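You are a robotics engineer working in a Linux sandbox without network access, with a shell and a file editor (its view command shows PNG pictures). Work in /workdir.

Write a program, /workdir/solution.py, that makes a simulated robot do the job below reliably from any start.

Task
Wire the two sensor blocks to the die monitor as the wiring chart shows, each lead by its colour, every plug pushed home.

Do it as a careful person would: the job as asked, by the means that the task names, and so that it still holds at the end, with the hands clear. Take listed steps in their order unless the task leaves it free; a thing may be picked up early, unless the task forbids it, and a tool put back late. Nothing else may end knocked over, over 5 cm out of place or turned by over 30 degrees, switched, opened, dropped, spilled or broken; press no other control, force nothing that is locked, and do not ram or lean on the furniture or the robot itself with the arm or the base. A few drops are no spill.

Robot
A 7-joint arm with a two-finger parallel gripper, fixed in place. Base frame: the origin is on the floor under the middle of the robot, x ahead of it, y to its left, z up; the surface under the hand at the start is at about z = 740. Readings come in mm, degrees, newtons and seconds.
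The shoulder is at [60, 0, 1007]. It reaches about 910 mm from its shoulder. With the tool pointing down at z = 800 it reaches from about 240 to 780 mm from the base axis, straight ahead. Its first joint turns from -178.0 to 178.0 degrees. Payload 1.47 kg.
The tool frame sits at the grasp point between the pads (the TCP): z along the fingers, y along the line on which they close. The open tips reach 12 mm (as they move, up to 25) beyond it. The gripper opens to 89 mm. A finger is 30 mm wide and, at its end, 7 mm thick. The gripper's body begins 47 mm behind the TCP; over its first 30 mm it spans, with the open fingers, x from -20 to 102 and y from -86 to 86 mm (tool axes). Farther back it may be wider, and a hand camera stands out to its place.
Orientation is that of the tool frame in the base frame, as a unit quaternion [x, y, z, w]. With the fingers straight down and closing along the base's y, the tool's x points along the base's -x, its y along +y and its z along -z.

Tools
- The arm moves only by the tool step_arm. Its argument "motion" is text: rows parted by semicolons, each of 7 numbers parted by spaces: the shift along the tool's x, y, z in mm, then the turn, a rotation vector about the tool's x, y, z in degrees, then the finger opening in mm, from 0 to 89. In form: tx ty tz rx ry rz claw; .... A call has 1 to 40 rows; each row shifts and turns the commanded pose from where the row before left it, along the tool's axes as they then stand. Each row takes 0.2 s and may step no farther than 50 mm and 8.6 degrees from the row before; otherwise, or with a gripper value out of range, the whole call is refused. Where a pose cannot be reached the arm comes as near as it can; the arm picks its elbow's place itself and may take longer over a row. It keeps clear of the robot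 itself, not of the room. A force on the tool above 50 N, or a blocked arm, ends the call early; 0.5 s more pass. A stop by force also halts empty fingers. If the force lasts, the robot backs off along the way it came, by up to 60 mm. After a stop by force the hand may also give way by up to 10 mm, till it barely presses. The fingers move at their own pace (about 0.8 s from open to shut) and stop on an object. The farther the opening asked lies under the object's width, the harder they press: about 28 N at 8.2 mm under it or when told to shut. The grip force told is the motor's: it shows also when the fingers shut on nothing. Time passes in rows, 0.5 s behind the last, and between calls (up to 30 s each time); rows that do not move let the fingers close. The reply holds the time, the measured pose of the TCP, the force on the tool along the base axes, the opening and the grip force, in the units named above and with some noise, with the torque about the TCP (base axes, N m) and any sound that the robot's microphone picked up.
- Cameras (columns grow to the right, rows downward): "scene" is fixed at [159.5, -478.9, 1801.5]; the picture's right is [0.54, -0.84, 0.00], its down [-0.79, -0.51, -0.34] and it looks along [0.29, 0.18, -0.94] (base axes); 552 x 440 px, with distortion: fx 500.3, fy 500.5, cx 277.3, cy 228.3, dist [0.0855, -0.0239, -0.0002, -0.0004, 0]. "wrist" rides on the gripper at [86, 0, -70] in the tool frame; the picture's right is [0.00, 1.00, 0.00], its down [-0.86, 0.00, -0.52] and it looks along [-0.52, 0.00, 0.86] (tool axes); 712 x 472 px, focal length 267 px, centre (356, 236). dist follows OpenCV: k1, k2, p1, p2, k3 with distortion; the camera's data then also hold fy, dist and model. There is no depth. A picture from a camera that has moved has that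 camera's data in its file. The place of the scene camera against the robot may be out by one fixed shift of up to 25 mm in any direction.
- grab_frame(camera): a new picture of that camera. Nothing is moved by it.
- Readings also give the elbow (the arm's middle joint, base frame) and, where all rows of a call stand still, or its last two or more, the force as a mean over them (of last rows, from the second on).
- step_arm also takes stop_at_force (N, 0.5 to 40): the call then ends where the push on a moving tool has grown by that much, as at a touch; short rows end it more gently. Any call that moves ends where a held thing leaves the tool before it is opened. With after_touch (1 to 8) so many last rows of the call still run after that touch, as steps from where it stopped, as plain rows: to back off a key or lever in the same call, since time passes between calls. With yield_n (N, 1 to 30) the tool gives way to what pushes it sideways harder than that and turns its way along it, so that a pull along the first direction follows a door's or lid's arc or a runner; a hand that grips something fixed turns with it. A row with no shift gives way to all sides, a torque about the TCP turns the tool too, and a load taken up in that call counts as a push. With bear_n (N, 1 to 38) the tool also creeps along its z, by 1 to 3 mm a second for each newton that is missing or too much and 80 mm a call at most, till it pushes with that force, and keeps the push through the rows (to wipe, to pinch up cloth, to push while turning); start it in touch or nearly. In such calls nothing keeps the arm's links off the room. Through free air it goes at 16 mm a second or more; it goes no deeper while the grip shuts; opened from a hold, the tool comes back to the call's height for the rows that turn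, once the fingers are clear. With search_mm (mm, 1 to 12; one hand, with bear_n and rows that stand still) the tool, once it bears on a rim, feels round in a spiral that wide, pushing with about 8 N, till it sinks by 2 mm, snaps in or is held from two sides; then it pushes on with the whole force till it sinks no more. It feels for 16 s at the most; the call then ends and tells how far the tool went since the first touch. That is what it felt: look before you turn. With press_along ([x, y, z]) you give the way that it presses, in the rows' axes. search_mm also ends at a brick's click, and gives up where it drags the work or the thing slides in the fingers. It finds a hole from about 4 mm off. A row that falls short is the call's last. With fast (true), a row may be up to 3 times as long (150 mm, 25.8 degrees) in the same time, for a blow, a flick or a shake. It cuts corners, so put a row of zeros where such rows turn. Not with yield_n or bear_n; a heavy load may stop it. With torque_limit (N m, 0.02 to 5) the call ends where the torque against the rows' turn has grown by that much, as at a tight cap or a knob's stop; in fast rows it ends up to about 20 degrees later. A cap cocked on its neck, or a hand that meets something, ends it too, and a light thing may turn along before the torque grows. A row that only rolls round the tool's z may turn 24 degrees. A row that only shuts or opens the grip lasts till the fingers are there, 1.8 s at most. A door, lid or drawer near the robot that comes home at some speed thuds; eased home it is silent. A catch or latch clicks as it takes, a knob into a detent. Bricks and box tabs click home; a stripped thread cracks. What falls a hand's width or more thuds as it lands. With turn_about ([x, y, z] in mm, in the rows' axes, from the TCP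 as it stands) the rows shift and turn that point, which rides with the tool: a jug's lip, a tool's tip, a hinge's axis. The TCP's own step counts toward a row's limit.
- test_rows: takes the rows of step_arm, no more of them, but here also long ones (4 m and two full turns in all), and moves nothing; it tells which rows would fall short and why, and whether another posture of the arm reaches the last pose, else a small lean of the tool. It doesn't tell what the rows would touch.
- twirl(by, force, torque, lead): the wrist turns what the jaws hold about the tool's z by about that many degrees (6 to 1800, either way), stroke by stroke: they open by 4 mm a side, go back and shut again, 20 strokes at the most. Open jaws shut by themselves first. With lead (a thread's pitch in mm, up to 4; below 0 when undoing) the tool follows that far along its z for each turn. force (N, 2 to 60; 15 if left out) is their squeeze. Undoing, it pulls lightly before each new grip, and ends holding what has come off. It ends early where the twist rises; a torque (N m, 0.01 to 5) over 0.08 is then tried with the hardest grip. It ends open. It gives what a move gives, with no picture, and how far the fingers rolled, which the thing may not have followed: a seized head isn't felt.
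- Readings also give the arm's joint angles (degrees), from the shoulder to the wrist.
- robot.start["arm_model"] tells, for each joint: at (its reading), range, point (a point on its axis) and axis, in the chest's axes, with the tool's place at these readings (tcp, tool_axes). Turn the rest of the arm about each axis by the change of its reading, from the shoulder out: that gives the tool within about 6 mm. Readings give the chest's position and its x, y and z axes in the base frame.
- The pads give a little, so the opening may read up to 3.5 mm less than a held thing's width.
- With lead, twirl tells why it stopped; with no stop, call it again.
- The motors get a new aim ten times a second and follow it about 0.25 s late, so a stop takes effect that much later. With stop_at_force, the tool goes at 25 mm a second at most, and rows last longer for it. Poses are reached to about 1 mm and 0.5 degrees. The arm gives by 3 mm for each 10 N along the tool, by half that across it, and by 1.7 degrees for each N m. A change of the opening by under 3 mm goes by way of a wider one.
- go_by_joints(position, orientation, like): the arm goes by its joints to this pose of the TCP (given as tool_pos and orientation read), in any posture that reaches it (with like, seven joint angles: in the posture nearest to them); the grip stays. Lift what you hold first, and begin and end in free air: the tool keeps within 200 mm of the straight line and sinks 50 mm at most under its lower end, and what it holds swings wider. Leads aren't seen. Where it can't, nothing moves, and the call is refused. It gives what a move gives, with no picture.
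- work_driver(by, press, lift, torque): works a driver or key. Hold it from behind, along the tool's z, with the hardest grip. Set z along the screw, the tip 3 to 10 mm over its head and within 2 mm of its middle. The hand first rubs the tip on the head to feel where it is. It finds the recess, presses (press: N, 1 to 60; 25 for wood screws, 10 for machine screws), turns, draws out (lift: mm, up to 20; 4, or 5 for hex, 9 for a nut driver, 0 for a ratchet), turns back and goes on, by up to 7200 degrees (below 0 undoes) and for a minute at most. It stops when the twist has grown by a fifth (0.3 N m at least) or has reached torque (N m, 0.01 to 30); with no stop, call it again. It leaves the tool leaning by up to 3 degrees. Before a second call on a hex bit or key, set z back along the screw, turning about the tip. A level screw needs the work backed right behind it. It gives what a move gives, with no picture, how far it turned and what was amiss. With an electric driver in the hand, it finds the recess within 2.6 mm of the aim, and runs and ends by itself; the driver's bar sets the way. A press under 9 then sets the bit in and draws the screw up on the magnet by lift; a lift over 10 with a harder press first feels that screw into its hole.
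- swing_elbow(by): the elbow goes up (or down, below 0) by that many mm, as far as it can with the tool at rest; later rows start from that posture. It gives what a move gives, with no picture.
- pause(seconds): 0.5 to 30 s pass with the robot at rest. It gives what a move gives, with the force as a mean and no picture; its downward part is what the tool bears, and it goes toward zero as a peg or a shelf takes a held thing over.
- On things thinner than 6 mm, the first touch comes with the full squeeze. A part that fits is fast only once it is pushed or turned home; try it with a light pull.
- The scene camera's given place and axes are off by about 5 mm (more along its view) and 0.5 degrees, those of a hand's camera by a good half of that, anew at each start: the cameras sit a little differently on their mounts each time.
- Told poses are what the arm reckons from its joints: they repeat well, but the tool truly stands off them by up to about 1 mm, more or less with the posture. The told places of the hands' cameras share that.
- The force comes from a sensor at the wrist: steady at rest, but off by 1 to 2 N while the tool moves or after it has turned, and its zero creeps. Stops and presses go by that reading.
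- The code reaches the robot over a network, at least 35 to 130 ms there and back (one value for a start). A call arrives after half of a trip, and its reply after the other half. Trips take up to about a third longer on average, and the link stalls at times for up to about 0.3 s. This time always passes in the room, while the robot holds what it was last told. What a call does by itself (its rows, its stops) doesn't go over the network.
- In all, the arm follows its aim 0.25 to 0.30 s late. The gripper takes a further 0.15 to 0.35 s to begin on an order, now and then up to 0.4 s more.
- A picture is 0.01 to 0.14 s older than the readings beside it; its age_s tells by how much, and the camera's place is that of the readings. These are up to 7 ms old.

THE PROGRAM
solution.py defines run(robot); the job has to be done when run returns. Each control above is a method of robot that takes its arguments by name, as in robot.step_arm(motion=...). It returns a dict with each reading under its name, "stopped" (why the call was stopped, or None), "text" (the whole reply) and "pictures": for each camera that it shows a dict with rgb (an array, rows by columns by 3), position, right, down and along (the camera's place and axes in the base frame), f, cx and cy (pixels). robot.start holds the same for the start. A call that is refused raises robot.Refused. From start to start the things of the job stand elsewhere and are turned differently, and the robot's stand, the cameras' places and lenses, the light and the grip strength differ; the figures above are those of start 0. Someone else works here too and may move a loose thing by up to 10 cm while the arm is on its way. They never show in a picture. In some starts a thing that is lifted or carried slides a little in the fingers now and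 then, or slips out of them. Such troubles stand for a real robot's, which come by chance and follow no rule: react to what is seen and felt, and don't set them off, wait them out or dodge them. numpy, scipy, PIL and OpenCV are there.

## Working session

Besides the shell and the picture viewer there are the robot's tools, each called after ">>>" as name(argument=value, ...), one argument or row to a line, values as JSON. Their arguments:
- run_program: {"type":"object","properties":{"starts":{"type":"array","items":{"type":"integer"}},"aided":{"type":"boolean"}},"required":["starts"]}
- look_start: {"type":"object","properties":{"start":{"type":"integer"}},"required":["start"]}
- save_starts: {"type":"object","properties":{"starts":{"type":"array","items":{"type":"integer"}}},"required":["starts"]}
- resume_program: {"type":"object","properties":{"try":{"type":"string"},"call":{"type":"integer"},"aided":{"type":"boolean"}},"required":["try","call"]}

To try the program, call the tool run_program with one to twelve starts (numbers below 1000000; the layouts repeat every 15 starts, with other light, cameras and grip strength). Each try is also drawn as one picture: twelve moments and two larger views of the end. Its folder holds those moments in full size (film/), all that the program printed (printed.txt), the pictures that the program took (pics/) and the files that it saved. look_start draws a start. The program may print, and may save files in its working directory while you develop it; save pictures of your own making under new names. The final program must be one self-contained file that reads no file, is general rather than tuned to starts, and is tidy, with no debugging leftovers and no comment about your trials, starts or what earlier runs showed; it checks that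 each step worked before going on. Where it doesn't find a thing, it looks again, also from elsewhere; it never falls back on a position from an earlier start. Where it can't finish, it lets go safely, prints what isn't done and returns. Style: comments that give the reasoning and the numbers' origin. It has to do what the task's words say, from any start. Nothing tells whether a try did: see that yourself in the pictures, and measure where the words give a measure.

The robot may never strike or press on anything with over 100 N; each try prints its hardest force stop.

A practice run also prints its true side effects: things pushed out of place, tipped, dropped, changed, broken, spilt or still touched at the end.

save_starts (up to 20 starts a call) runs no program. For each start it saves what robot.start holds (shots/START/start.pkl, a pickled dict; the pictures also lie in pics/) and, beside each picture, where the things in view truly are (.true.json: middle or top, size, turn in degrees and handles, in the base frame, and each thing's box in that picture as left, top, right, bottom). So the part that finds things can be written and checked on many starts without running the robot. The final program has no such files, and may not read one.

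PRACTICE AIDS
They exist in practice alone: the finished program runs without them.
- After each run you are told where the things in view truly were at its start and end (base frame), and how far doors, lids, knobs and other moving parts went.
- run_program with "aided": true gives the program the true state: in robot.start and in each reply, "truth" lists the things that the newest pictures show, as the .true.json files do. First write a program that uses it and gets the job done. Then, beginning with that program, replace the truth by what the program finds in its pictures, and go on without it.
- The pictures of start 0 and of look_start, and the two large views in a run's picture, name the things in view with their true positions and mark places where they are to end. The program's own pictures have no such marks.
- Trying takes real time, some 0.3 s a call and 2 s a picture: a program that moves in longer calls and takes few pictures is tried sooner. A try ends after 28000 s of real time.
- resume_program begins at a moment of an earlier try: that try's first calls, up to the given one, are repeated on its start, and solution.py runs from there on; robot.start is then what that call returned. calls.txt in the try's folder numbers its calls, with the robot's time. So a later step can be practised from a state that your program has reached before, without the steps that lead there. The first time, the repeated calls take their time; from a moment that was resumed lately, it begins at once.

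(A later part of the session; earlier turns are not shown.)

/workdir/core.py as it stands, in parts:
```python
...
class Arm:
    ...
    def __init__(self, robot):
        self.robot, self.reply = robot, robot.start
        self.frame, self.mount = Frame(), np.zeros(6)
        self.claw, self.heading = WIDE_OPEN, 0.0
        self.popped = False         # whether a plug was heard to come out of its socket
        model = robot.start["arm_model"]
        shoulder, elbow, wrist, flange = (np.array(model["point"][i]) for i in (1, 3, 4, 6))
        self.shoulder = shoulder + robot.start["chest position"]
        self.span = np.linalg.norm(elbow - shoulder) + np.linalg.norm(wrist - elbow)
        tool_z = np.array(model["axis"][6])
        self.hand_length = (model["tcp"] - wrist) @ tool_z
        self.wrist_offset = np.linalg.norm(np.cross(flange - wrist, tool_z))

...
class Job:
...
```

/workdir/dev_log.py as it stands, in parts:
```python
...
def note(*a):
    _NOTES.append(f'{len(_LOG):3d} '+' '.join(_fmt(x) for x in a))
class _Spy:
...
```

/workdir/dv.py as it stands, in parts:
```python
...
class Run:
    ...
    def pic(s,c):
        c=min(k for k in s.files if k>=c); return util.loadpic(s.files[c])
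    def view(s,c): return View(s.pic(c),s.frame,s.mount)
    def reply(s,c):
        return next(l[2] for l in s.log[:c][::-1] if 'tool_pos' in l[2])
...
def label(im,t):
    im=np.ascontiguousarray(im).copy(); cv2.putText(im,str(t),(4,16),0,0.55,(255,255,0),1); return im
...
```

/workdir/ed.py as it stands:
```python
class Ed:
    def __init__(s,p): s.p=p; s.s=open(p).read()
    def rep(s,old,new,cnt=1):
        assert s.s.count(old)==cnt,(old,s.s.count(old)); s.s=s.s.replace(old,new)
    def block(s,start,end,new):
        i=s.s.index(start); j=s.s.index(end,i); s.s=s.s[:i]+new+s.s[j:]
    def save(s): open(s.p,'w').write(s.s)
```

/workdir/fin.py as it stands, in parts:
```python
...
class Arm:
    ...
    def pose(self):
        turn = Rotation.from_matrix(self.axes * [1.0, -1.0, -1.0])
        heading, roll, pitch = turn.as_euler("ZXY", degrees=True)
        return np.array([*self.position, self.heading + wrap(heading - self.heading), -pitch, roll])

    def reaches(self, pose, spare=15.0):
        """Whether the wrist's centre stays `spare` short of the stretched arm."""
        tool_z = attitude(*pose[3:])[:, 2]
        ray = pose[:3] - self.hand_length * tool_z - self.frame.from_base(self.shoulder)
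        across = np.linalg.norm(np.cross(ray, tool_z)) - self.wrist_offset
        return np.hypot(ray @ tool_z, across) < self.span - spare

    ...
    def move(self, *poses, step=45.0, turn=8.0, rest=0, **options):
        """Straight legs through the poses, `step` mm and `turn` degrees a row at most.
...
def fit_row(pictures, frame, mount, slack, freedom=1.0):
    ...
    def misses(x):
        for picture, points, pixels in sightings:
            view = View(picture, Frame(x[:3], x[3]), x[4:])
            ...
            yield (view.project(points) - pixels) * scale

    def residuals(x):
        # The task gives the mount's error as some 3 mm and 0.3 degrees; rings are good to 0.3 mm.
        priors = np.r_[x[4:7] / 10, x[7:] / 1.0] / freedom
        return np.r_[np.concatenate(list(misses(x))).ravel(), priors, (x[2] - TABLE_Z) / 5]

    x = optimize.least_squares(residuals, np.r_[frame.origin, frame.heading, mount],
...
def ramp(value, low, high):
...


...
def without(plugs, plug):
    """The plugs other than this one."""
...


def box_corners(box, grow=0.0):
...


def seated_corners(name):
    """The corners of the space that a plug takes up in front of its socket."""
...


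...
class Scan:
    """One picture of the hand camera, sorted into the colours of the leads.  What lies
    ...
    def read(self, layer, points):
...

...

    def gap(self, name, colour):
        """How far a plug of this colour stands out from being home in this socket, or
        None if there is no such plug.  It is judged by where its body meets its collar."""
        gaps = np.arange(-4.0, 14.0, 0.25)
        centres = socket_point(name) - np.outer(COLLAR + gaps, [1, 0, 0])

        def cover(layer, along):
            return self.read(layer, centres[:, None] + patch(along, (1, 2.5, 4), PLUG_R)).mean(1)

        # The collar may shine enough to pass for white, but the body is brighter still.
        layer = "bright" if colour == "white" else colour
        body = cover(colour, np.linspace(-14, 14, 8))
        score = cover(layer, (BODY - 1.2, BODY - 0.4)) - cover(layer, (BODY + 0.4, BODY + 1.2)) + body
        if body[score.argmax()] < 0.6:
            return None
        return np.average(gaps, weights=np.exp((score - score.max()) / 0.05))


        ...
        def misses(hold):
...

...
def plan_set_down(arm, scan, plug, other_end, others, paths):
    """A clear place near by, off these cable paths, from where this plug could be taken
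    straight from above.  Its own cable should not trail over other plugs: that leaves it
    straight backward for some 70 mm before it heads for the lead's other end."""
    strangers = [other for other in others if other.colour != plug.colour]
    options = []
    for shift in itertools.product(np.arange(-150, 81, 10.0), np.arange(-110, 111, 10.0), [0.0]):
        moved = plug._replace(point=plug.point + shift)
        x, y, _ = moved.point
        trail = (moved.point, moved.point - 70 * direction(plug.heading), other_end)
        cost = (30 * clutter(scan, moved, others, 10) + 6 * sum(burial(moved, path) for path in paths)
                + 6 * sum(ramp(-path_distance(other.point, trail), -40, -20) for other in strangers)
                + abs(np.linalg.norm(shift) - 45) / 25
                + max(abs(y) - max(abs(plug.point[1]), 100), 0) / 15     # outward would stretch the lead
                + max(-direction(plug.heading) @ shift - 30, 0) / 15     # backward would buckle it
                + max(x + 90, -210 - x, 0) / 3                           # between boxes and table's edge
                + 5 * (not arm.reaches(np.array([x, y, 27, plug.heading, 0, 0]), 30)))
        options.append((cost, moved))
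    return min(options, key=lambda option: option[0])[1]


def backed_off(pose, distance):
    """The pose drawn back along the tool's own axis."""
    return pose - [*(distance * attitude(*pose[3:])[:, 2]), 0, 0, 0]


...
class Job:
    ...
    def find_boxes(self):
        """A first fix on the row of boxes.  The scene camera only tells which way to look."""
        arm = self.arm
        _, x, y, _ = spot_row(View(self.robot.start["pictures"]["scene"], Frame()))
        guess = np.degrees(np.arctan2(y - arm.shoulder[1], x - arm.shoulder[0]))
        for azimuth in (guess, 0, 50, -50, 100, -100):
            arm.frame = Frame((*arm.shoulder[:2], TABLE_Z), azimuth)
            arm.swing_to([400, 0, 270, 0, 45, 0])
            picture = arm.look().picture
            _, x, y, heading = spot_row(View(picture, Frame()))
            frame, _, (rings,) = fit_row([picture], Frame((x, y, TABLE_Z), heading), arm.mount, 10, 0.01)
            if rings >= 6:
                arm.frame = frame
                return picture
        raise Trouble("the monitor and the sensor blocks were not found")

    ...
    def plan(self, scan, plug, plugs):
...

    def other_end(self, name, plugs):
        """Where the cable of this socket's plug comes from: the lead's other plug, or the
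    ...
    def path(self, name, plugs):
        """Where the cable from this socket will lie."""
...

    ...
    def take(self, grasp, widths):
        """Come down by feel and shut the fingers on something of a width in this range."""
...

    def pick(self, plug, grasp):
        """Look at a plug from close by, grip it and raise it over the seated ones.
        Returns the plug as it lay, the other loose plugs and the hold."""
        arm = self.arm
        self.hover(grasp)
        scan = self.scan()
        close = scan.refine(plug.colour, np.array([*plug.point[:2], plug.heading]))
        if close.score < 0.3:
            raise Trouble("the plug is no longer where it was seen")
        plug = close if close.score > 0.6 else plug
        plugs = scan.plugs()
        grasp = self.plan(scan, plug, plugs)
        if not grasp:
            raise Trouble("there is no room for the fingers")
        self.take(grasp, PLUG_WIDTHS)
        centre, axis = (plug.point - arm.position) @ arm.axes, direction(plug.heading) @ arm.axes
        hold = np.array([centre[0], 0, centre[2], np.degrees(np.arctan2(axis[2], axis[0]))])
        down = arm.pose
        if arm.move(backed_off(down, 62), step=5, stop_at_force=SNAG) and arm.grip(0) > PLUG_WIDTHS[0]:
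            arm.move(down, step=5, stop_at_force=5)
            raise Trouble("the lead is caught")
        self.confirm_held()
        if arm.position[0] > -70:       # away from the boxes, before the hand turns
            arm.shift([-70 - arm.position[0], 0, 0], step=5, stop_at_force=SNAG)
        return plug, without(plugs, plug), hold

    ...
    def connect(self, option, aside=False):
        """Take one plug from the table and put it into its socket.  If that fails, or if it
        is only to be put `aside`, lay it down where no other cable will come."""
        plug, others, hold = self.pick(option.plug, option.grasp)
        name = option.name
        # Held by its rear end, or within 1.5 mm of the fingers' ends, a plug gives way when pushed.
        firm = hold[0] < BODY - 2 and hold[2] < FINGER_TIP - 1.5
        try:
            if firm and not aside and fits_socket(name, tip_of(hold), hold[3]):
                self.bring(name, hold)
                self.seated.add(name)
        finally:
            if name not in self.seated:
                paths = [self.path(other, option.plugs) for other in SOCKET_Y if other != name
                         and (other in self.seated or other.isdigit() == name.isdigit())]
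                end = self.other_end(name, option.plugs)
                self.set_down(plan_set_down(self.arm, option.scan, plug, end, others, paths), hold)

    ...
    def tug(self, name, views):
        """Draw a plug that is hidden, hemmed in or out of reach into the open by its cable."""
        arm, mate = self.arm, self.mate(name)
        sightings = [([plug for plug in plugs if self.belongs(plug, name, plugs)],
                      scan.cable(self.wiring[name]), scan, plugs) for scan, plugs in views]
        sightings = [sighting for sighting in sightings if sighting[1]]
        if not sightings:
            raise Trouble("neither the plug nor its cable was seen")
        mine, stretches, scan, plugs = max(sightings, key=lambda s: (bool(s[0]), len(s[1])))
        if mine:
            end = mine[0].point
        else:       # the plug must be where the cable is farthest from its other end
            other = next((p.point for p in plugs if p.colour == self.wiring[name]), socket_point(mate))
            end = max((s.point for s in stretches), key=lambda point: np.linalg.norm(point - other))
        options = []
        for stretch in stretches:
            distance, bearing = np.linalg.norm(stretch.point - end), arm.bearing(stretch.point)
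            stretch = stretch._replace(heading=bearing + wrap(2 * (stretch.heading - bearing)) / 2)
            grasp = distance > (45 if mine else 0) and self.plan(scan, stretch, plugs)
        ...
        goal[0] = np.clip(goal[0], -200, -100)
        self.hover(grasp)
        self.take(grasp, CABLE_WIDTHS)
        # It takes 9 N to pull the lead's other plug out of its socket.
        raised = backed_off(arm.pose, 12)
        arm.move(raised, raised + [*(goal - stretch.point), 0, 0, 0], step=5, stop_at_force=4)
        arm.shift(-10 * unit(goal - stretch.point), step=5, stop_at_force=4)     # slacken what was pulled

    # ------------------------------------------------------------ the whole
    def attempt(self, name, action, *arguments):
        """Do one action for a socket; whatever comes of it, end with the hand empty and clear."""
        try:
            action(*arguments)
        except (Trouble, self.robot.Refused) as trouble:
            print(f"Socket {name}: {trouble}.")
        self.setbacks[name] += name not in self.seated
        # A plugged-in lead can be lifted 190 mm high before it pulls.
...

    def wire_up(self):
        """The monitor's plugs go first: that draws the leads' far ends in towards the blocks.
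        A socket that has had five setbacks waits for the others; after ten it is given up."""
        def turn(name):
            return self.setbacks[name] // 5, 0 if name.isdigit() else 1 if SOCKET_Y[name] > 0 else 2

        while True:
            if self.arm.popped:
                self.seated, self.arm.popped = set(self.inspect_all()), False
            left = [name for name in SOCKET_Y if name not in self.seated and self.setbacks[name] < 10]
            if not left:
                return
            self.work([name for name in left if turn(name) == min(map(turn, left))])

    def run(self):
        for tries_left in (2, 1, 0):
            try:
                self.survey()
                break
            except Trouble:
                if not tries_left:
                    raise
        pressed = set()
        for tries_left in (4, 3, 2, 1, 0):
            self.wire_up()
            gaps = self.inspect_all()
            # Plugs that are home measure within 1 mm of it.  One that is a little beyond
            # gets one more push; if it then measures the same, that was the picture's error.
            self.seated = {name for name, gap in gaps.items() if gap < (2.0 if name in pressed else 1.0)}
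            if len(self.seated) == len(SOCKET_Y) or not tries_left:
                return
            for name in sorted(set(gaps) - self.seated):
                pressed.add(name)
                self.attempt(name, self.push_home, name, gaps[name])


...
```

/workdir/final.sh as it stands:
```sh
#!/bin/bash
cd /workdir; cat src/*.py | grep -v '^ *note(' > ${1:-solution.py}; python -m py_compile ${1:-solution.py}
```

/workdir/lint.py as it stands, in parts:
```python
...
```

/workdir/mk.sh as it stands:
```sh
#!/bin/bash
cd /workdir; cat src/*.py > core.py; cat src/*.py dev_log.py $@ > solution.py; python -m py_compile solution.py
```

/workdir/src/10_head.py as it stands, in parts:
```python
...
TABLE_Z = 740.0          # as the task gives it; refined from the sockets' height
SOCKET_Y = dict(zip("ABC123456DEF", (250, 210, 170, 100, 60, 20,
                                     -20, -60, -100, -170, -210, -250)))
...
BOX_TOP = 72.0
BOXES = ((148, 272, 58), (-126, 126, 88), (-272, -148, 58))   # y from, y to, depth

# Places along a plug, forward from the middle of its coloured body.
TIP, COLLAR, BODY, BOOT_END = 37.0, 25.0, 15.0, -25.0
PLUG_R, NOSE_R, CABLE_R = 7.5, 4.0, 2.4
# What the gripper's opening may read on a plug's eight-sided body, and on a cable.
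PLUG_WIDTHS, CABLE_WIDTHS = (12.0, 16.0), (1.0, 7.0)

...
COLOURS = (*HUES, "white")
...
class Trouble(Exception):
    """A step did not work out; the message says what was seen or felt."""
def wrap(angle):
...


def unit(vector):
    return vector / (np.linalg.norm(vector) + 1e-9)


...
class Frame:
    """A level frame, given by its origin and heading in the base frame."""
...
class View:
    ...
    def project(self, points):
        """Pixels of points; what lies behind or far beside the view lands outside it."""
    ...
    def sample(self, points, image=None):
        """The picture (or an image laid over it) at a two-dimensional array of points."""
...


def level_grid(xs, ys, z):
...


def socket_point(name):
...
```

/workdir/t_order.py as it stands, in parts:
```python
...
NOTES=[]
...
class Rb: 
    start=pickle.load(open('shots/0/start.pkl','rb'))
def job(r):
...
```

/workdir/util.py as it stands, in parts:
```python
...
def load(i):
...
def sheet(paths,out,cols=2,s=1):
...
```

View /workdir/v/s.png

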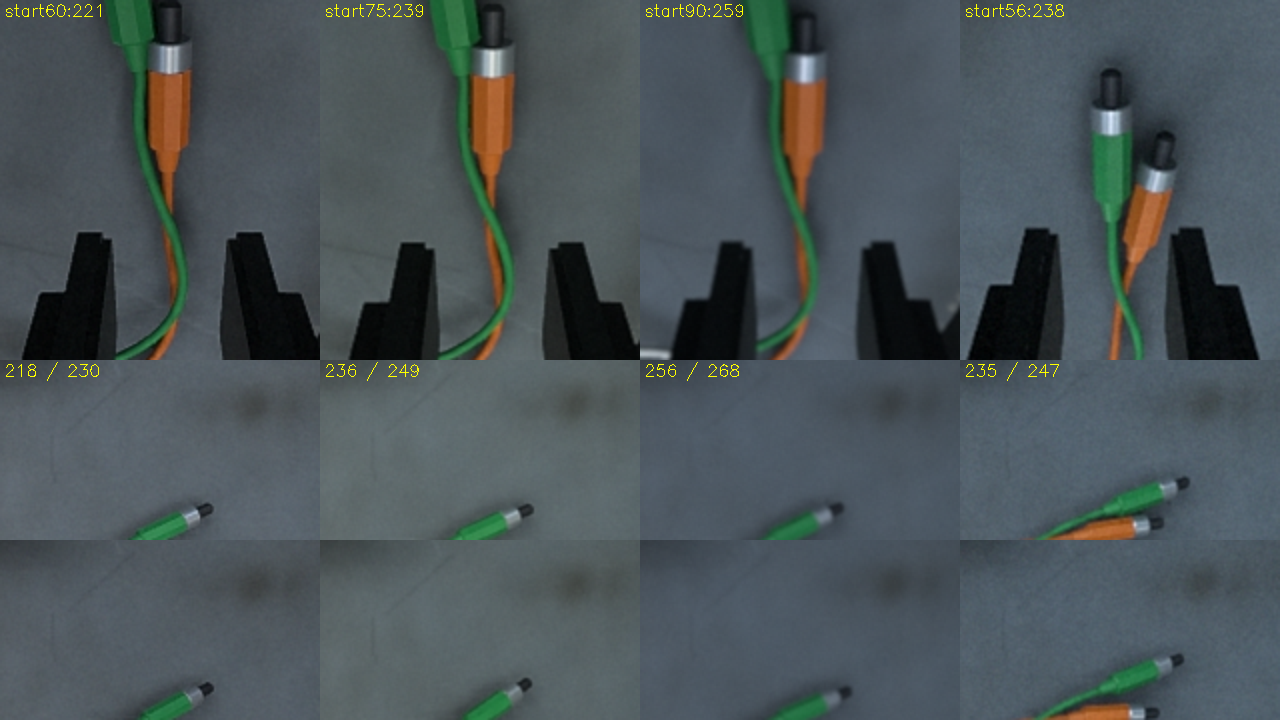

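```bash
cd /workdir && python - <<'E'
from ed import Ed
e=Ed('src/10_head.py')
e.rep('''BOXES = ((148, 272, 58), (-126, 126, 88), (-272, -148, 58))   # y from, y to, depth
''','''BOXES = ((148, 272, 58), (-126, 126, 88), (-272, -148, 58))   # y from, y to, depth
TABLE_EDGE = -255.0      # x of the table's near edge
''')
e.rep('''PLUG_R, NOSE_R, CABLE_R = 7.5, 4.0, 2.4
''','''PLUG_R, NOSE_R, CABLE_R = 7.5, 4.0, 2.4
LEAD_LENGTH = 375.0      # along the cable, between the middles of its plugs
''')
e.save()

e=Ed('src/30_row.py')
e.rep('''    def residuals(x):
        # The task gives the mount's error as some 3 mm and 0.3 degrees; rings are good to 0.3 mm.
        priors = np.r_[x[4:7] / 10, x[7:] / 1.0] / freedom
        return np.r_[np.concatenate(list(misses(x))).ravel(), priors, (x[2] - TABLE_Z) / 5]
''','''    # The arm's own errors change with its posture, so the views that count most are
    # those from the height at which the plugs are put in, with the camera some 190 mm up.
    weights = [(190 / (picture["position"][2] - TABLE_Z)) ** 2 for picture in pictures]

    def residuals(x):
        # The task gives the mount's error as some 3 mm and 0.3 degrees; rings are good to 0.3 mm.
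        priors = np.r_[x[4:7] / 10, x[7:] / 1.0] / freedom
        rings = np.concatenate([weight * miss for weight, miss in zip(weights, misses(x))])
        return np.r_[rings.ravel(), priors, (x[2] - TABLE_Z) / 2]
''')
e.save()

e=Ed('src/50_plugs.py')
e.rep('''    def gap(self, name, colour):''','''    def room(self, colour, points):
        """How far these places on the table are from the leads of other colours, and from
        the strip in front of the boxes that the seated plugs overhang."""
        grid = level_grid(np.arange(TABLE_EDGE + 8, 120, 2.0), np.arange(-600.0, 600.0, 2.0), 2 * CABLE_R)
        taken = self.view.sample(grid, sum(self.layers[other] for other in COLOURS if other != colour)) > 0.6
        taken |= (grid[..., 0] > BOOT_END - COLLAR) & (np.abs(grid[..., 1]) < BOXES[0][1])
        cells = np.moveaxis(points - grid[0, 0], -1, 0)[:2] / 2
        return 2 * ndimage.map_coordinates(ndimage.distance_transform_edt(~taken), cells, order=1, mode="nearest")

    def gap(self, name, colour):''')
e.save()

e=Ed('src/60_grasp.py')
e.rep('''                + max(x + 90, -210 - x, 0) / 3                           # between boxes and table's edge
''','''                + max(x + 90, TABLE_EDGE + 45 - x, 0) / 3                # well away from boxes and edge
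''')
e.rep('''def backed_off(''','''def plan_pull(arm, scan, stretch, grasp, end, anchor, seated):
    """How to move the hand that holds this stretch of cable, so that the plug at `end`
    comes to lie in the open: (cost, shift).  The plug follows the fingers like a trailer.
    `anchor` is the lead's other plug."""
    steps = np.arange(-150, 151, 15.0)
    shifts = level_grid(steps, steps, 0).reshape(-1, 3)
    hands = stretch.point + np.linspace(0.1, 1, 10)[:, None, None] * shifts
    link, plugs = max(np.linalg.norm(end - stretch.point), 45), end + 0 * shifts
    for hand in hands:
        plugs += (hand - plugs) * np.clip(1 - link / (lengths(hand - plugs) + 1e-9), 0, 1)[:, None]
    room = scan.room(stretch.colour, np.r_[[plugs], hands])
    x, y, _ = plugs.T
    in_lane = np.any([np.abs(y - SOCKET_Y[name]) < 60 for name in seated], 0)
    costs = (5 * ramp(-room[0], -45, -10)                       # the forecast is good to some 20 mm
             + 6 * in_lane * ramp(x, -190, -40)                 # out from under the cables' arches
             + 3 * ramp(-room[1:].min(0), -18, -5)              # the fingers should sweep no other lead
             + np.maximum(lengths(hands[-1] - anchor) + link + 40 - LEAD_LENGTH, 0) / 8     # 40 for bends
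             + np.maximum(TABLE_EDGE + 20 - hands[-1, :, 0], 0) + np.maximum(TABLE_EDGE + 45 - x, 0) / 3
             + np.maximum(np.abs(y) - 300, 0) / 20              # farther out, the arm may not reach
             + np.maximum(30 - lengths(plugs - end), 0) / 3 + (link + lengths(shifts)) / 100)
    best = next(k for k in np.argsort(costs) if arm.reaches(grasp.pose + [*shifts[k], 0, 0, 0]))
    return costs[best], shifts[best]


def backed_off(''')
e.save()

e=Ed('src/10_head.py')
e.rep('''def unit(vector):''','''def lengths(vectors):
    return np.linalg.norm(vectors, axis=-1)


def unit(vector):''')
e.save()

e=Ed('src/70_job.py')
e.rep('''    def pick(self, plug, grasp):
''','''    def pick(self, option):
''')
e.rep('''        arm = self.arm
        self.hover(grasp)
        scan = self.scan()
''','''        arm, plug = self.arm, option.plug
        self.hover(option.grasp)
        scan = self.scan()
''')
e.rep('''        plugs = scan.plugs()
        grasp = self.plan(scan, plug, plugs)
''','''        plugs = scan.plugs()        # the fingers may hide some that were seen from higher up
        plugs += [seen for seen in option.plugs if len(without(plugs, seen)) == len(plugs)]
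        grasp = self.plan(scan, plug, plugs)
''')
e.rep('self.pick(option.plug, option.grasp)','self.pick(option)')
e.block('''        if mine:
            end = mine[0].point''','''    # ------------------------------------------------------------ the whole''','''        anchor = socket_point(mate) - [COLLAR, 0, 0] if mate in self.seated else self.other_end(name, plugs)
        # A plug that is not seen must be where the cable is farthest from its other end.
        end = mine[0].point if mine else max((s.point for s in stretches), key=lambda p: lengths(p - anchor))
        options = []
        for stretch in stretches:
            bearing = arm.bearing(stretch.point)
            stretch = stretch._replace(heading=bearing + wrap(2 * (stretch.heading - bearing)) / 2)
            grasp = lengths(stretch.point - end) > (45 if mine else 0) and self.plan(scan, stretch, plugs)
            if grasp:
                cost, shift = plan_pull(arm, scan, stretch, grasp, end, anchor, self.seated)
                options.append((grasp.cost + cost, grasp, shift))
        if not options:
            raise Trouble("neither the plug nor its cable can be reached")
        _, grasp, shift = min(options, key=lambda option: option[0])
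        note("tug", name, end, grasp.pose[:2], shift, _, grasp)
        self.hover(grasp)
        self.take(grasp, CABLE_WIDTHS)
        # It takes 9 N to pull the lead's other plug out of its socket.
        raised = backed_off(arm.pose, 12)
        arm.move(raised, raised + [*shift, 0, 0, 0], step=5, stop_at_force=4)
        note("tugged", arm.position, arm.reply["stopped"], arm.reply["opening"])
        if arm.reply["stopped"]:
            arm.shift(-10 * unit(shift), step=5, stop_at_force=4)       # slacken what was pulled

''')
e.rep('''        A socket that has had five setbacks waits for the others; after ten it is given up."""''',
'''        After every five setbacks a socket waits for the others."""''')
e.rep('''            left = [name for name in SOCKET_Y if name not in self.seated and self.setbacks[name] < 10]
''','''            left = self.left()
''')
e.rep('''    def wire_up(self):''','''    def left(self):
        """The empty sockets, but for those that were given up after fifteen setbacks."""
        return [name for name in SOCKET_Y if name not in self.seated and self.setbacks[name] < 15]

    def wire_up(self):''')
e.rep('''            if len(self.seated) == len(SOCKET_Y) or not tries_left:''','''            if not self.left() or not tries_left:''')
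e.save()
E
./mk.sh && ./final.sh fin.py && python lint.py && cat > t_tug.py <<'E'
from t_order import *
import glob,os,re
class Stop(Exception): pass
ims=[]
for d in sorted(glob.glob('runs/01[456]_start*')):
    n=os.path.basename(d); lines=open(d+'/notes.txt').read().split('\n'); r=None; seated=set(); cur=None; last=[]
    for l in lines:
        m=re.match(r'\s*(\d+) == (plug|aside) (\w) (\w+)',l)
        if m: cur=m[3]; last=[]
        if ' pushed ' in l and 'snap' in l and cur: seated.add(cur)
        m=re.match(r'\s*(\d+) option',l)
        if m and int(m[1]) not in last: last.append(int(m[1]))
        m=re.match(r'\s*(\d+) tug (\w) \[(.*?)\] \[(.*?)\] \[(.*?)\]',l)
        if m and last:
            r=r or Run(n); j=job(r); j.seated=set(seated); v=r.view(last[0]); last=[]
            sc=Scan(v,r.grey,[box_corners(b,1.) for b in BOXES]+[seated_corners(x) for x in seated]); pl=sc.plugs()
            def hover(g): raise Stop
            j.hover=hover; NOTES.clear(); t=time.time()
            try: j.tug(m[2],[(sc,pl)])
            except Stop: pass
            except Trouble as e: print(n,m[1],e); continue
            _,name,end,g,sh,cost,gr=NOTES[-1]; g=np.r_[g,2.4]; p=end.copy(); L=np.linalg.norm(g-end)
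            for s in np.linspace(.1,1,10): h=g+s*sh; p+=(h-p)*max(1-L/np.linalg.norm(h-p),0)
            im=v.rgb.copy(); P=lambda p:tuple(v.project(p).round().astype(int).tolist())
            cv2.arrowedLine(im,P(np.array(m[4].split(),float)),P(np.array(m[5].split(),float)),(0,255,255),1)
            cv2.arrowedLine(im,P(g),P(g+sh),(255,0,255),1); cv2.circle(im,P(p),7,(255,0,255),1); cv2.circle(im,P(end),3,(255,255,255),1)
            c=int(np.clip(P(end)[0],190,520)); ims.append(label(im[60:290,c-180:c+180],f'{n[9:]}:{m[1]} {name} {cost:.1f} {time.time()-t:.0f}s'))
print(len(ims)); util.sheet(ims[:24],'v/s.png',cols=4)
E
python t_tug.py
```

```text
unused local cable score
1263 lines; longest 114
22
```

View /workdir/v/s.png

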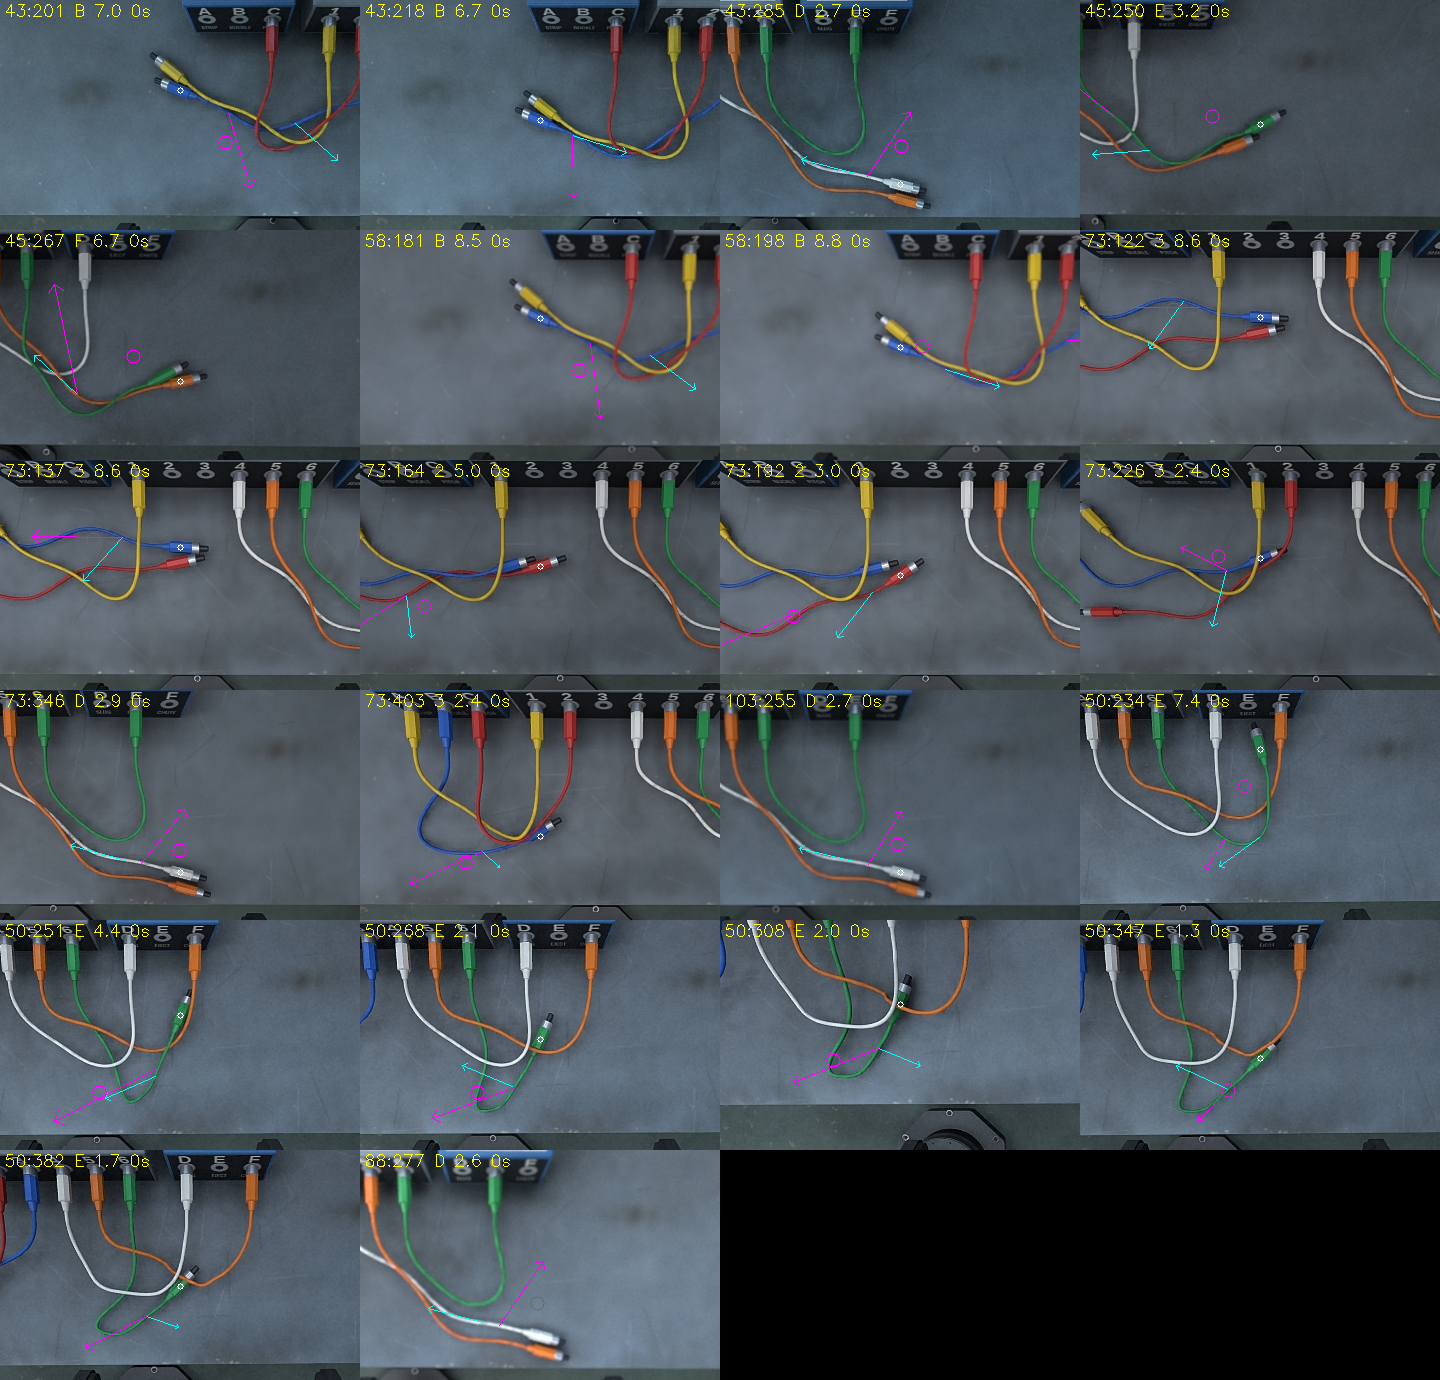

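```bash
cd /workdir && python - <<'E'
from ed import Ed
e=Ed('src/60_grasp.py')
e.block('''    room = scan.room(stretch.colour''','''    best = next(''','''    room = scan.room(stretch.colour, np.r_[[plugs], hands])

    def under_arches(points):
        in_lane = np.any([np.abs(points[:, 1] - SOCKET_Y[name]) < 60 for name in seated], 0)
        return in_lane * ramp(points[:, 0], -190, -40)

    x, y, _ = plugs.T
    costs = (5 * ramp(-room[0], -45, -10) + link / 40           # the forecast is good to some 20 mm
             + 6 * under_arches(plugs) + 6 * under_arches(hands[-1])
             + 3 * ramp(-room[1:].min(0), -18, -5)              # the fingers should sweep no other lead
             + np.maximum(lengths(hands[-1] - anchor) + link + 40 - LEAD_LENGTH, 0) / 8     # 40 for bends
             + np.maximum(TABLE_EDGE + 20 - hands[-1, :, 0], 0) + np.maximum(TABLE_EDGE + 45 - x, 0) / 3
             + np.maximum(np.abs(y) - 300, 0) / 20              # farther out, the arm may not reach
             + np.maximum(30 - lengths(plugs - end), 0) / 3 + lengths(shifts) / 100)
''')
e.save()
E
./mk.sh && sed -i 's/ims\[:24\]/[ims[k] for k in (2,3,4,5,6,7,9,15)]/' t_tug.py && python t_tug.py; ls *.py; grep -n -i resum *.py | head; sed -n '228,236p' runs/016_start50/calls.txt | cut -c1-100
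```

```text
22
ba.py
base.py
core.py
dev_log.py
dev_survey.py
dv.py
ed.py
ex1.py
ex2.py
ex3.py
ex4.py
ex5.py
fin.py
lint.py
mv.py
mv2.py
rowf.py
slides.py
solution.py
st1.py
st2.py
t_cal.py
t_cal2.py
t_cal3.py
t_gap.py
t_held.py
t_held2.py
t_held3.py
t_held4.py
t_order.py
t_order2.py
t_plugs.py
t_set.py
t_tug.py
util.py
228 468.1 s step_arm
229 470.0 s go_by_joints
230 470.1 s grab_frame
231 472.2 s go_by_joints
232 473.4 s step_arm
233 473.4 s grab_frame
234 474.6 s step_arm
235 476.5 s go_by_joints
236 478.2 s step_arm
```

View /workdir/v/s.png

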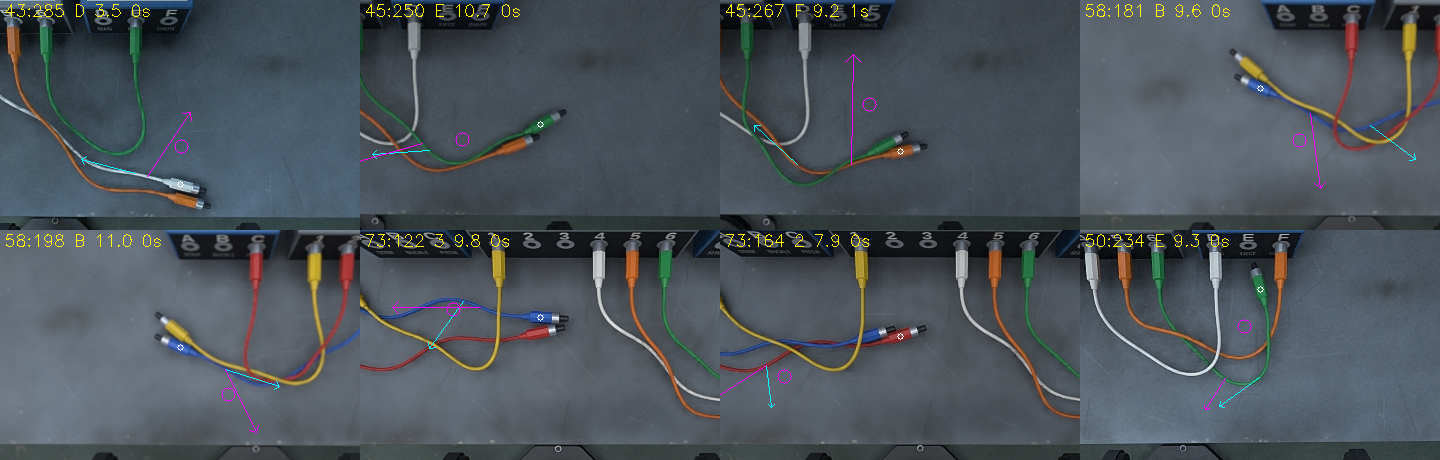

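```bash
cd /workdir && python - <<'E'
from ed import Ed
e=Ed('src/60_grasp.py')
e.rep('''             + np.maximum(TABLE_EDGE + 20 - hands[-1, :, 0], 0) + np.maximum(TABLE_EDGE + 45 - x, 0) / 3
''','''             + np.abs(goals[:, 0] - np.clip(goals[:, 0], TABLE_EDGE + 20, -70))     # off edge and boxes
             + np.maximum(TABLE_EDGE + 45 - x, 0) / 3
''')
e.rep("6 * under_arches(hands[-1])","6 * under_arches(goals)")
e.rep("lengths(hands[-1] - anchor)","lengths(goals - anchor)")
e.rep('''    hands = stretch.point + np.linspace(0.1, 1, 10)[:, None, None] * shifts
''','''    goals = stretch.point + shifts
    hands = np.linspace(stretch.point, goals, 11)[1:]
''')
e.save()
E
cat > mkres.py <<'E'
# python mkres.py RUN:CALL ... -> dev_res.py (resume shim, keyed by the tool's place)
import sys,re,pickle,numpy as np
from dv import Run
st=pickle.load(open('shots/0/start.pkl','rb')); T=[]
for a in sys.argv[1:]:
    n,c=a.split(':'); c=int(c); r=Run(n); seated=set(); cur=None
    for l in open(r.dir+'/notes.txt'):
        if int(l.split()[0])>c: break
        m=re.match(r'\s*\d+ == (plug|aside) (\w)',l)
        if m: cur=m[2]
        if ' pushed ' in l and 'snap' in l: seated.add(cur)
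    T.append((r.reply(c)['time'],r.frame.origin.tolist(),r.frame.heading,r.mount.tolist(),r.grey.tolist(),''.join(sorted(seated))))
    print(a,T[-1][0],T[-1][-1],r.log[c-1][0],r.log[c][0])
model={k:np.array(v).tolist() for k,v in st['arm_model'].items()}
open('dev_res.py','w').write(f'''
_T={T!r}
def _survey(s):
    t=min(_T,key=lambda t:abs(t[0]-s.robot.start["time"]))
    s.arm.frame=Frame(t[1],t[2]); s.arm.mount=np.array(t[3]); s.grey=np.array(t[4]); s.seated=set(t[5])
    s.wiring=dict(zip("ABC123456DEF","yellow blue red yellow red blue white orange green white green orange".split()))
Job.survey=_survey
_init=_Spy.__init__
def _i(s,r):
    _init(s,r); s.start=dict(r.start); s.start.setdefault("arm_model",{{k:np.array(v) for k,v in {model!r}.items()}})
_Spy.__init__=_i
''')
E
./mk.sh; python mkres.py 016_start50:228 016_start50:198 015_start73:120 015_start58:178 && ./mk.sh dev_res.py
```

```text
016_start50:228 468.1 123456ABCDF step_arm go_by_joints
016_start50:198 408.0 123456ABCD step_arm go_by_joints
015_start73:120 263.2 1456 step_arm go_by_joints
015_start58:178 382.0 123456C step_arm step_arm
```

>>> resume_program(
  try="016_start50",
  call=228,
)

```text
start 50: the program ran to its end; ended at 615 s after 74 calls; force stops 0; side effects: none; picture: runs/017_start50/film.png
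truly, at the start (base frame, mm): yellow sensor lead middle [203.0, 468.0, 743.0]; yellow plug middle [88.0, 605.0, 747.0], turned 40.0 degrees; yellow plug middle [318.0, 331.0, 747.0], turned -140.0 degrees; red sensor lead middle [237.0, 513.0, 743.0]; red plug middle [128.0, 655.0, 747.0], turned 37.0 degrees; red plug middle [345.0, 371.0, 747.0], turned -143.0 degrees; blue sensor lead middle [288.0, 545.0, 743.0]; blue plug middle [172.0, 681.0, 747.0], turned 40.0 degrees; blue plug middle [403.0, 408.0, 747.0], turned -140.0 degrees; white sensor lead middle [635.0, 129.0, 743.0]; white plug middle [477.0, 214.0, 747.0], turned 62.0 degrees; white plug middle [792.0, 45.0, 747.0], turned -118.0 degrees; orange sensor lead middle [580.0, 286.0, 743.0]; orange plug middle [456.0, 415.0, 747.0], turned 44.0 degrees; orange plug middle [703.0, 157.0, 747.0], turned -136.0 degrees; green sensor lead middle [668.0, 225.0, 744.0]
truly, at the end (base frame, mm): yellow sensor lead middle [295.0, 489.0, 766.0]; yellow plug middle [319.0, 602.0, 780.0], turned -45.0 degrees; yellow plug middle [425.0, 496.0, 780.0], turned -45.0 degrees; red sensor lead middle [333.0, 447.0, 764.0]; red plug middle [375.0, 545.0, 780.0], turned -45.0 degrees; red plug middle [453.0, 467.0, 780.0], turned -45.0 degrees; blue sensor lead middle [345.0, 449.0, 764.0]; blue plug middle [347.0, 573.0, 780.0], turned -45.0 degrees; blue plug middle [481.0, 439.0, 780.0], turned -45.0 degrees; white sensor lead middle [506.0, 280.0, 767.0]; white plug middle [510.0, 411.0, 780.0], turned -45.0 degrees; white plug middle [616.0, 305.0, 780.0], turned -45.0 degrees; orange sensor lead middle [550.0, 248.0, 764.0]; orange plug middle [538.0, 383.0, 780.0], turned -45.0 degrees; orange plug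 middle [672.0, 248.0, 779.0], turned -46.0 degrees; green sensor lead middle [559.0, 232.0, 762.0]
Socket E: no grip: the fingers stood 2 mm short and 3 mm apart.
All twelve plugs are home, as the chart shows.
```

```bash
cd /workdir && grep -v joints runs/017_start50/notes.txt | cut -c1-150; python - <<'E'
from dv import *
r=Run('017_start50'); print(list(r.files))
cs=list(r.files)[:9]
util.sheet([label(r.pic(c)['rgb'][:300,156:556],c) for c in cs],'v/s.png',cols=3)
E
```

```text
  2 option E [-41.6 -227.2] 15.8 0.92 0 0 6.42 None
  2 tug E [-41.6 -227.2 7.50] [-160.0 -178.0] [-45.0 30.0 0.00] 9.32 (0.00 [-160.0 -178.0 25.0 60.0 0.00 0.00] 24)
  8 width 4.20 short 0.62 19.8
  9 tugged [-176.0 -165.0 38.0] stopped in row 9: the force on the tool changed by as much as was asked; the commanded pose now lies on the row's line
 15 option E [-60.9 -235.8] 5.72 0.92 0 0 8.11 None
 19 gaps ()
 19 tug E [-60.9 -235.8 7.50] [-156.0 -228.0] [-75.0 120.0 0.00] 7.99 (0.00 [-156.0 -228.0 25.0 -24.0 0.00 0.00] 24)
 25 width 3.40 short 0.55 20.0
 26 tugged [-231.3 -107.1 36.1] None 3.40
 31 option E [-156.9 -158.7] -39.7 0.76 0 0 6.20 (3.26 [0.00 0.00])
 31 == plug E green
 34 close (green [-155.9 -159.6 7.50] -39.6 0.83) (3.24 [-155.9 -159.6 27.0 -39.6 0.00 0.00] 24)
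 41 width 3.40 short 1.79 20.2
 41 TROUBLE E no grip: the fingers stood 2 mm short and 3 mm apart
 46 option E [-161.9 -168.3] -51.3 0.84 0 0 7.54 (2.85 [0.00 4.00])
 46 == plug E green
 49 close (green [-161.5 -169.0 7.50] -51.1 0.85) (2.05 [-162.6 -169.9 27.6 -51.1 0.00 4.00] 24)
 53 width 14.1 short 0.47 20.1
 53 hold [-0.26 0.00 19.9 -0.00]
 56 held 14.1 [-0.26 0.00 19.9 -0.00] [0.91 -0.92 19.6 3.40] [1.10 -0.92 1.88]
 59 pushed [19.2 -0.21 -1.50 -0.25 -0.83 0.10] [0.21 -0.49 -2.00] snap 14.1
 66 gaps ((D -0.58) (E -0.34) (F -0.24))
 70 gaps ((1 -0.22) (2 -0.02) (3 0.07) (4 0.20) (5 -0.21) (6 0.56))
 74 gaps ((A 0.25) (B 0.37) (C 0.24))
[2, 15, 18, 31, 34, 46, 49, 56, 65, 69, 73]
```

View /workdir/v/s.png

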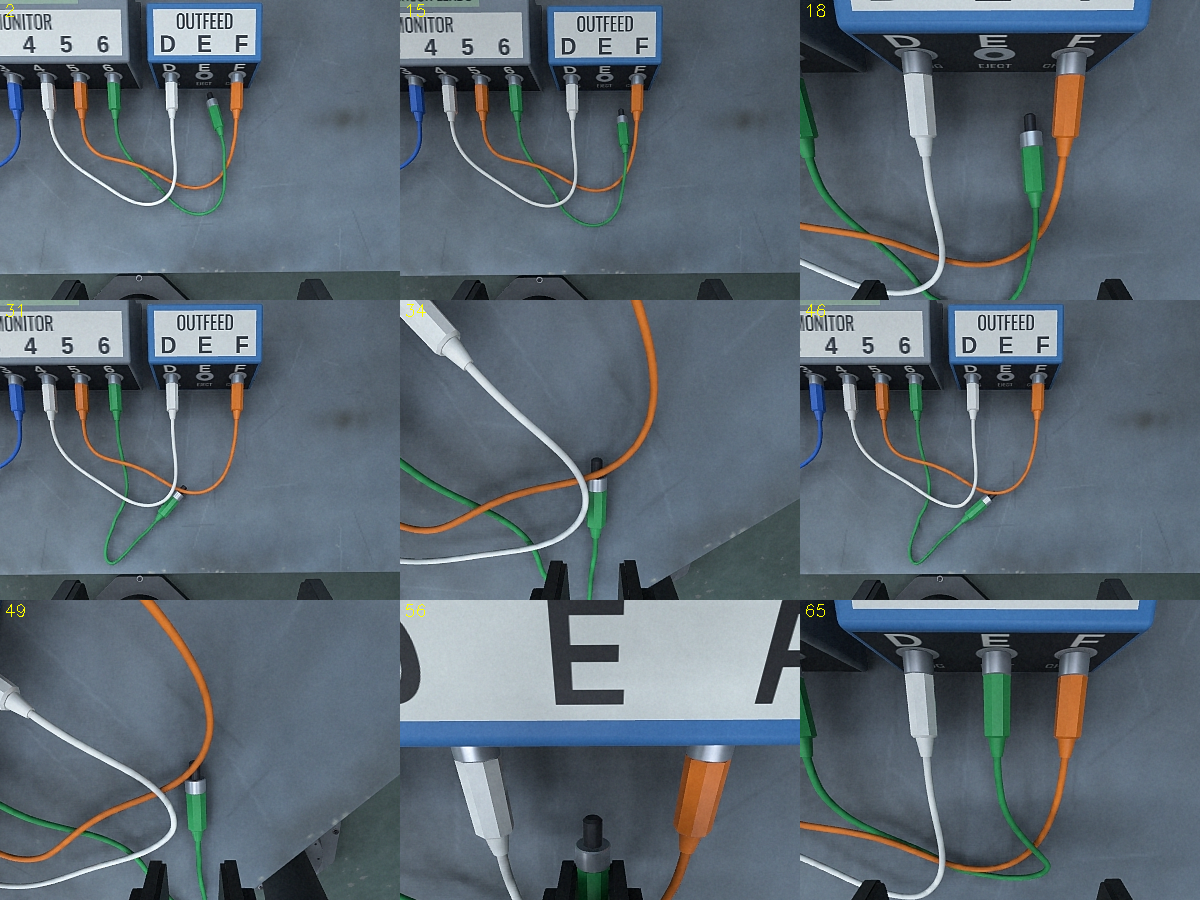

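>>> resume_program(
  try="016_start50",
  call=198,
)

```text
start 50: the program ran to its end; ended at 586 s after 94 calls; force stops 0; side effects: none; picture: runs/018_start50/film.png
truly, at the start (base frame, mm): yellow sensor lead middle [203.0, 468.0, 743.0]; yellow plug middle [88.0, 605.0, 747.0], turned 40.0 degrees; yellow plug middle [318.0, 331.0, 747.0], turned -140.0 degrees; red sensor lead middle [237.0, 513.0, 743.0]; red plug middle [128.0, 655.0, 747.0], turned 37.0 degrees; red plug middle [345.0, 371.0, 747.0], turned -143.0 degrees; blue sensor lead middle [288.0, 545.0, 743.0]; blue plug middle [172.0, 681.0, 747.0], turned 40.0 degrees; blue plug middle [403.0, 408.0, 747.0], turned -140.0 degrees; white sensor lead middle [635.0, 129.0, 743.0]; white plug middle [477.0, 214.0, 747.0], turned 62.0 degrees; white plug middle [792.0, 45.0, 747.0], turned -118.0 degrees; orange sensor lead middle [580.0, 286.0, 743.0]; orange plug middle [456.0, 415.0, 747.0], turned 44.0 degrees; orange plug middle [703.0, 157.0, 747.0], turned -136.0 degrees; green sensor lead middle [668.0, 225.0, 744.0]
truly, at the end (base frame, mm): yellow sensor lead middle [295.0, 489.0, 766.0]; yellow plug middle [319.0, 602.0, 780.0], turned -45.0 degrees; yellow plug middle [425.0, 496.0, 780.0], turned -45.0 degrees; red sensor lead middle [333.0, 447.0, 764.0]; red plug middle [375.0, 545.0, 780.0], turned -45.0 degrees; red plug middle [453.0, 467.0, 780.0], turned -45.0 degrees; blue sensor lead middle [345.0, 449.0, 764.0]; blue plug middle [347.0, 573.0, 780.0], turned -45.0 degrees; blue plug middle [481.0, 439.0, 780.0], turned -45.0 degrees; white sensor lead middle [504.0, 280.0, 768.0]; white plug middle [510.0, 411.0, 780.0], turned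 -45.0 degrees; white plug middle [616.0, 305.0, 780.0], turned -45.0 degrees; orange sensor lead middle [550.0, 248.0, 765.0]; orange plug middle [538.0, 383.0, 780.0], turned -45.0 degrees; orange plug middle [672.0, 248.0, 779.0], turned -45.0 degrees; green sensor lead middle [563.0, 232.0, 764.0]
Socket E: no grip: the fingers stood 7 mm short and 24 mm apart.
All twelve plugs are home, as the chart shows.
```

>>> resume_program(
  try="015_start73",
  call=120,
)

```text
start 73: the program ran to its end; ended at 689 s after 199 calls; force stops 0; side effects: none; picture: runs/019_start73/film.png
truly, at the start (base frame, mm): yellow sensor lead middle [464.0, 445.0, 743.0]; yellow plug middle [329.0, 563.0, 747.0], turned 54.0 degrees; yellow plug middle [577.0, 307.0, 747.0], turned -146.0 degrees; red sensor lead middle [288.0, 468.0, 743.0]; red plug middle [157.0, 589.0, 747.0], turned 47.0 degrees; red plug middle [420.0, 346.0, 747.0], turned -133.0 degrees; blue sensor lead middle [338.0, 512.0, 743.0]; blue plug middle [231.0, 654.0, 747.0], turned 37.0 degrees; blue plug middle [447.0, 371.0, 747.0], turned -142.0 degrees; white sensor lead middle [555.0, 96.0, 743.0]; white plug middle [423.0, 216.0, 747.0], turned 46.0 degrees; white plug middle [678.0, -35.0, 747.0], turned -134.0 degrees; orange sensor lead middle [469.0, 147.0, 748.0]; orange plug middle [345.0, 277.0, 747.0], turned 45.0 degrees; orange plug middle [597.0, 23.0, 747.0], turned -135.0 degrees; green sensor lead middle [604.0, 240.0, 743.0]
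truly, at the end (base frame, mm): yellow sensor lead middle [347.0, 437.0, 773.0]; yellow plug middle [354.0, 566.0, 780.0], turned 135.0 degrees; yellow plug middle [460.0, 460.0, 780.0], turned 135.0 degrees; red sensor lead middle [368.0, 410.0, 769.0]; red plug middle [411.0, 510.0, 780.0], turned -45.0 degrees; red plug middle [489.0, 432.0, 780.0], turned -45.0 degrees; blue sensor lead middle [382.0, 408.0, 777.0]; blue plug middle [383.0, 538.0, 780.0], turned -45.0 degrees; blue plug middle [517.0, 404.0, 780.0], turned -43.0 degrees; white sensor lead middle [544.0, 241.0, 771.0]; white plug middle [545.0, 375.0, 780.0], turned -43.0 degrees; orange sensor lead middle [582.0, 210.0, 773.0]; orange plug middle [573.0, 347.0, 780.0], turned -45.0 degrees; orange plug middle [708.0, 213.0, 780.0], turned -45.0 degrees; green sensor lead middle [579.0, 201.0, 766.0]; green plug middle [602.0, 319.0, 780.0], turned -45.0 degrees
Socket 2: no grip: the fingers stood 8 mm short and 24 mm apart.
All twelve plugs are home, as the chart shows.
```

>>> resume_program(
  try="015_start58",
  call=179,
)

```text
start 58: the program ran to its end; ended at 657 s after 133 calls; force stops 0; side effects: none; picture: runs/020_start58/film.png
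truly, at the start (base frame, mm): yellow sensor lead middle [464.0, 445.0, 743.0]; yellow plug middle [329.0, 563.0, 747.0], turned 54.0 degrees; yellow plug middle [577.0, 307.0, 747.0], turned -146.0 degrees; red sensor lead middle [288.0, 468.0, 743.0]; red plug middle [157.0, 589.0, 747.0], turned 47.0 degrees; red plug middle [420.0, 346.0, 747.0], turned -133.0 degrees; blue sensor lead middle [338.0, 512.0, 743.0]; blue plug middle [231.0, 654.0, 747.0], turned 37.0 degrees; blue plug middle [447.0, 371.0, 747.0], turned -142.0 degrees; white sensor lead middle [555.0, 96.0, 743.0]; white plug middle [423.0, 216.0, 747.0], turned 46.0 degrees; white plug middle [678.0, -35.0, 747.0], turned -134.0 degrees; orange sensor lead middle [469.0, 147.0, 748.0]; orange plug middle [345.0, 277.0, 747.0], turned 45.0 degrees; orange plug middle [597.0, 23.0, 747.0], turned -135.0 degrees; green sensor lead middle [604.0, 240.0, 743.0]
truly, at the end (base frame, mm): yellow sensor lead middle [346.0, 439.0, 769.0]; yellow plug middle [354.0, 566.0, 780.0], turned 135.0 degrees; yellow plug middle [460.0, 460.0, 780.0], turned 135.0 degrees; red sensor lead middle [366.0, 417.0, 768.0]; red plug middle [411.0, 510.0, 780.0], turned -45.0 degrees; red plug middle [489.0, 432.0, 780.0], turned -45.0 degrees; blue sensor lead middle [376.0, 417.0, 775.0]; blue plug middle [383.0, 538.0, 780.0], turned -45.0 degrees; blue plug middle [516.0, 404.0, 780.0], turned -47.0 degrees; white sensor lead middle [538.0, 244.0, 774.0]; white plug middle [545.0, 375.0, 780.0], turned -45.0 degrees; white plug middle [651.0, 269.0, 780.0], turned -45.0 degrees; orange sensor lead middle [581.0, 210.0, 773.0]; orange plug middle [574.0, 347.0, 780.0], turned -45.0 degrees; orange plug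 middle [708.0, 213.0, 780.0], turned -45.0 degrees; green sensor lead middle [579.0, 201.0, 766.0]
All twelve plugs are home, as the chart shows.
```

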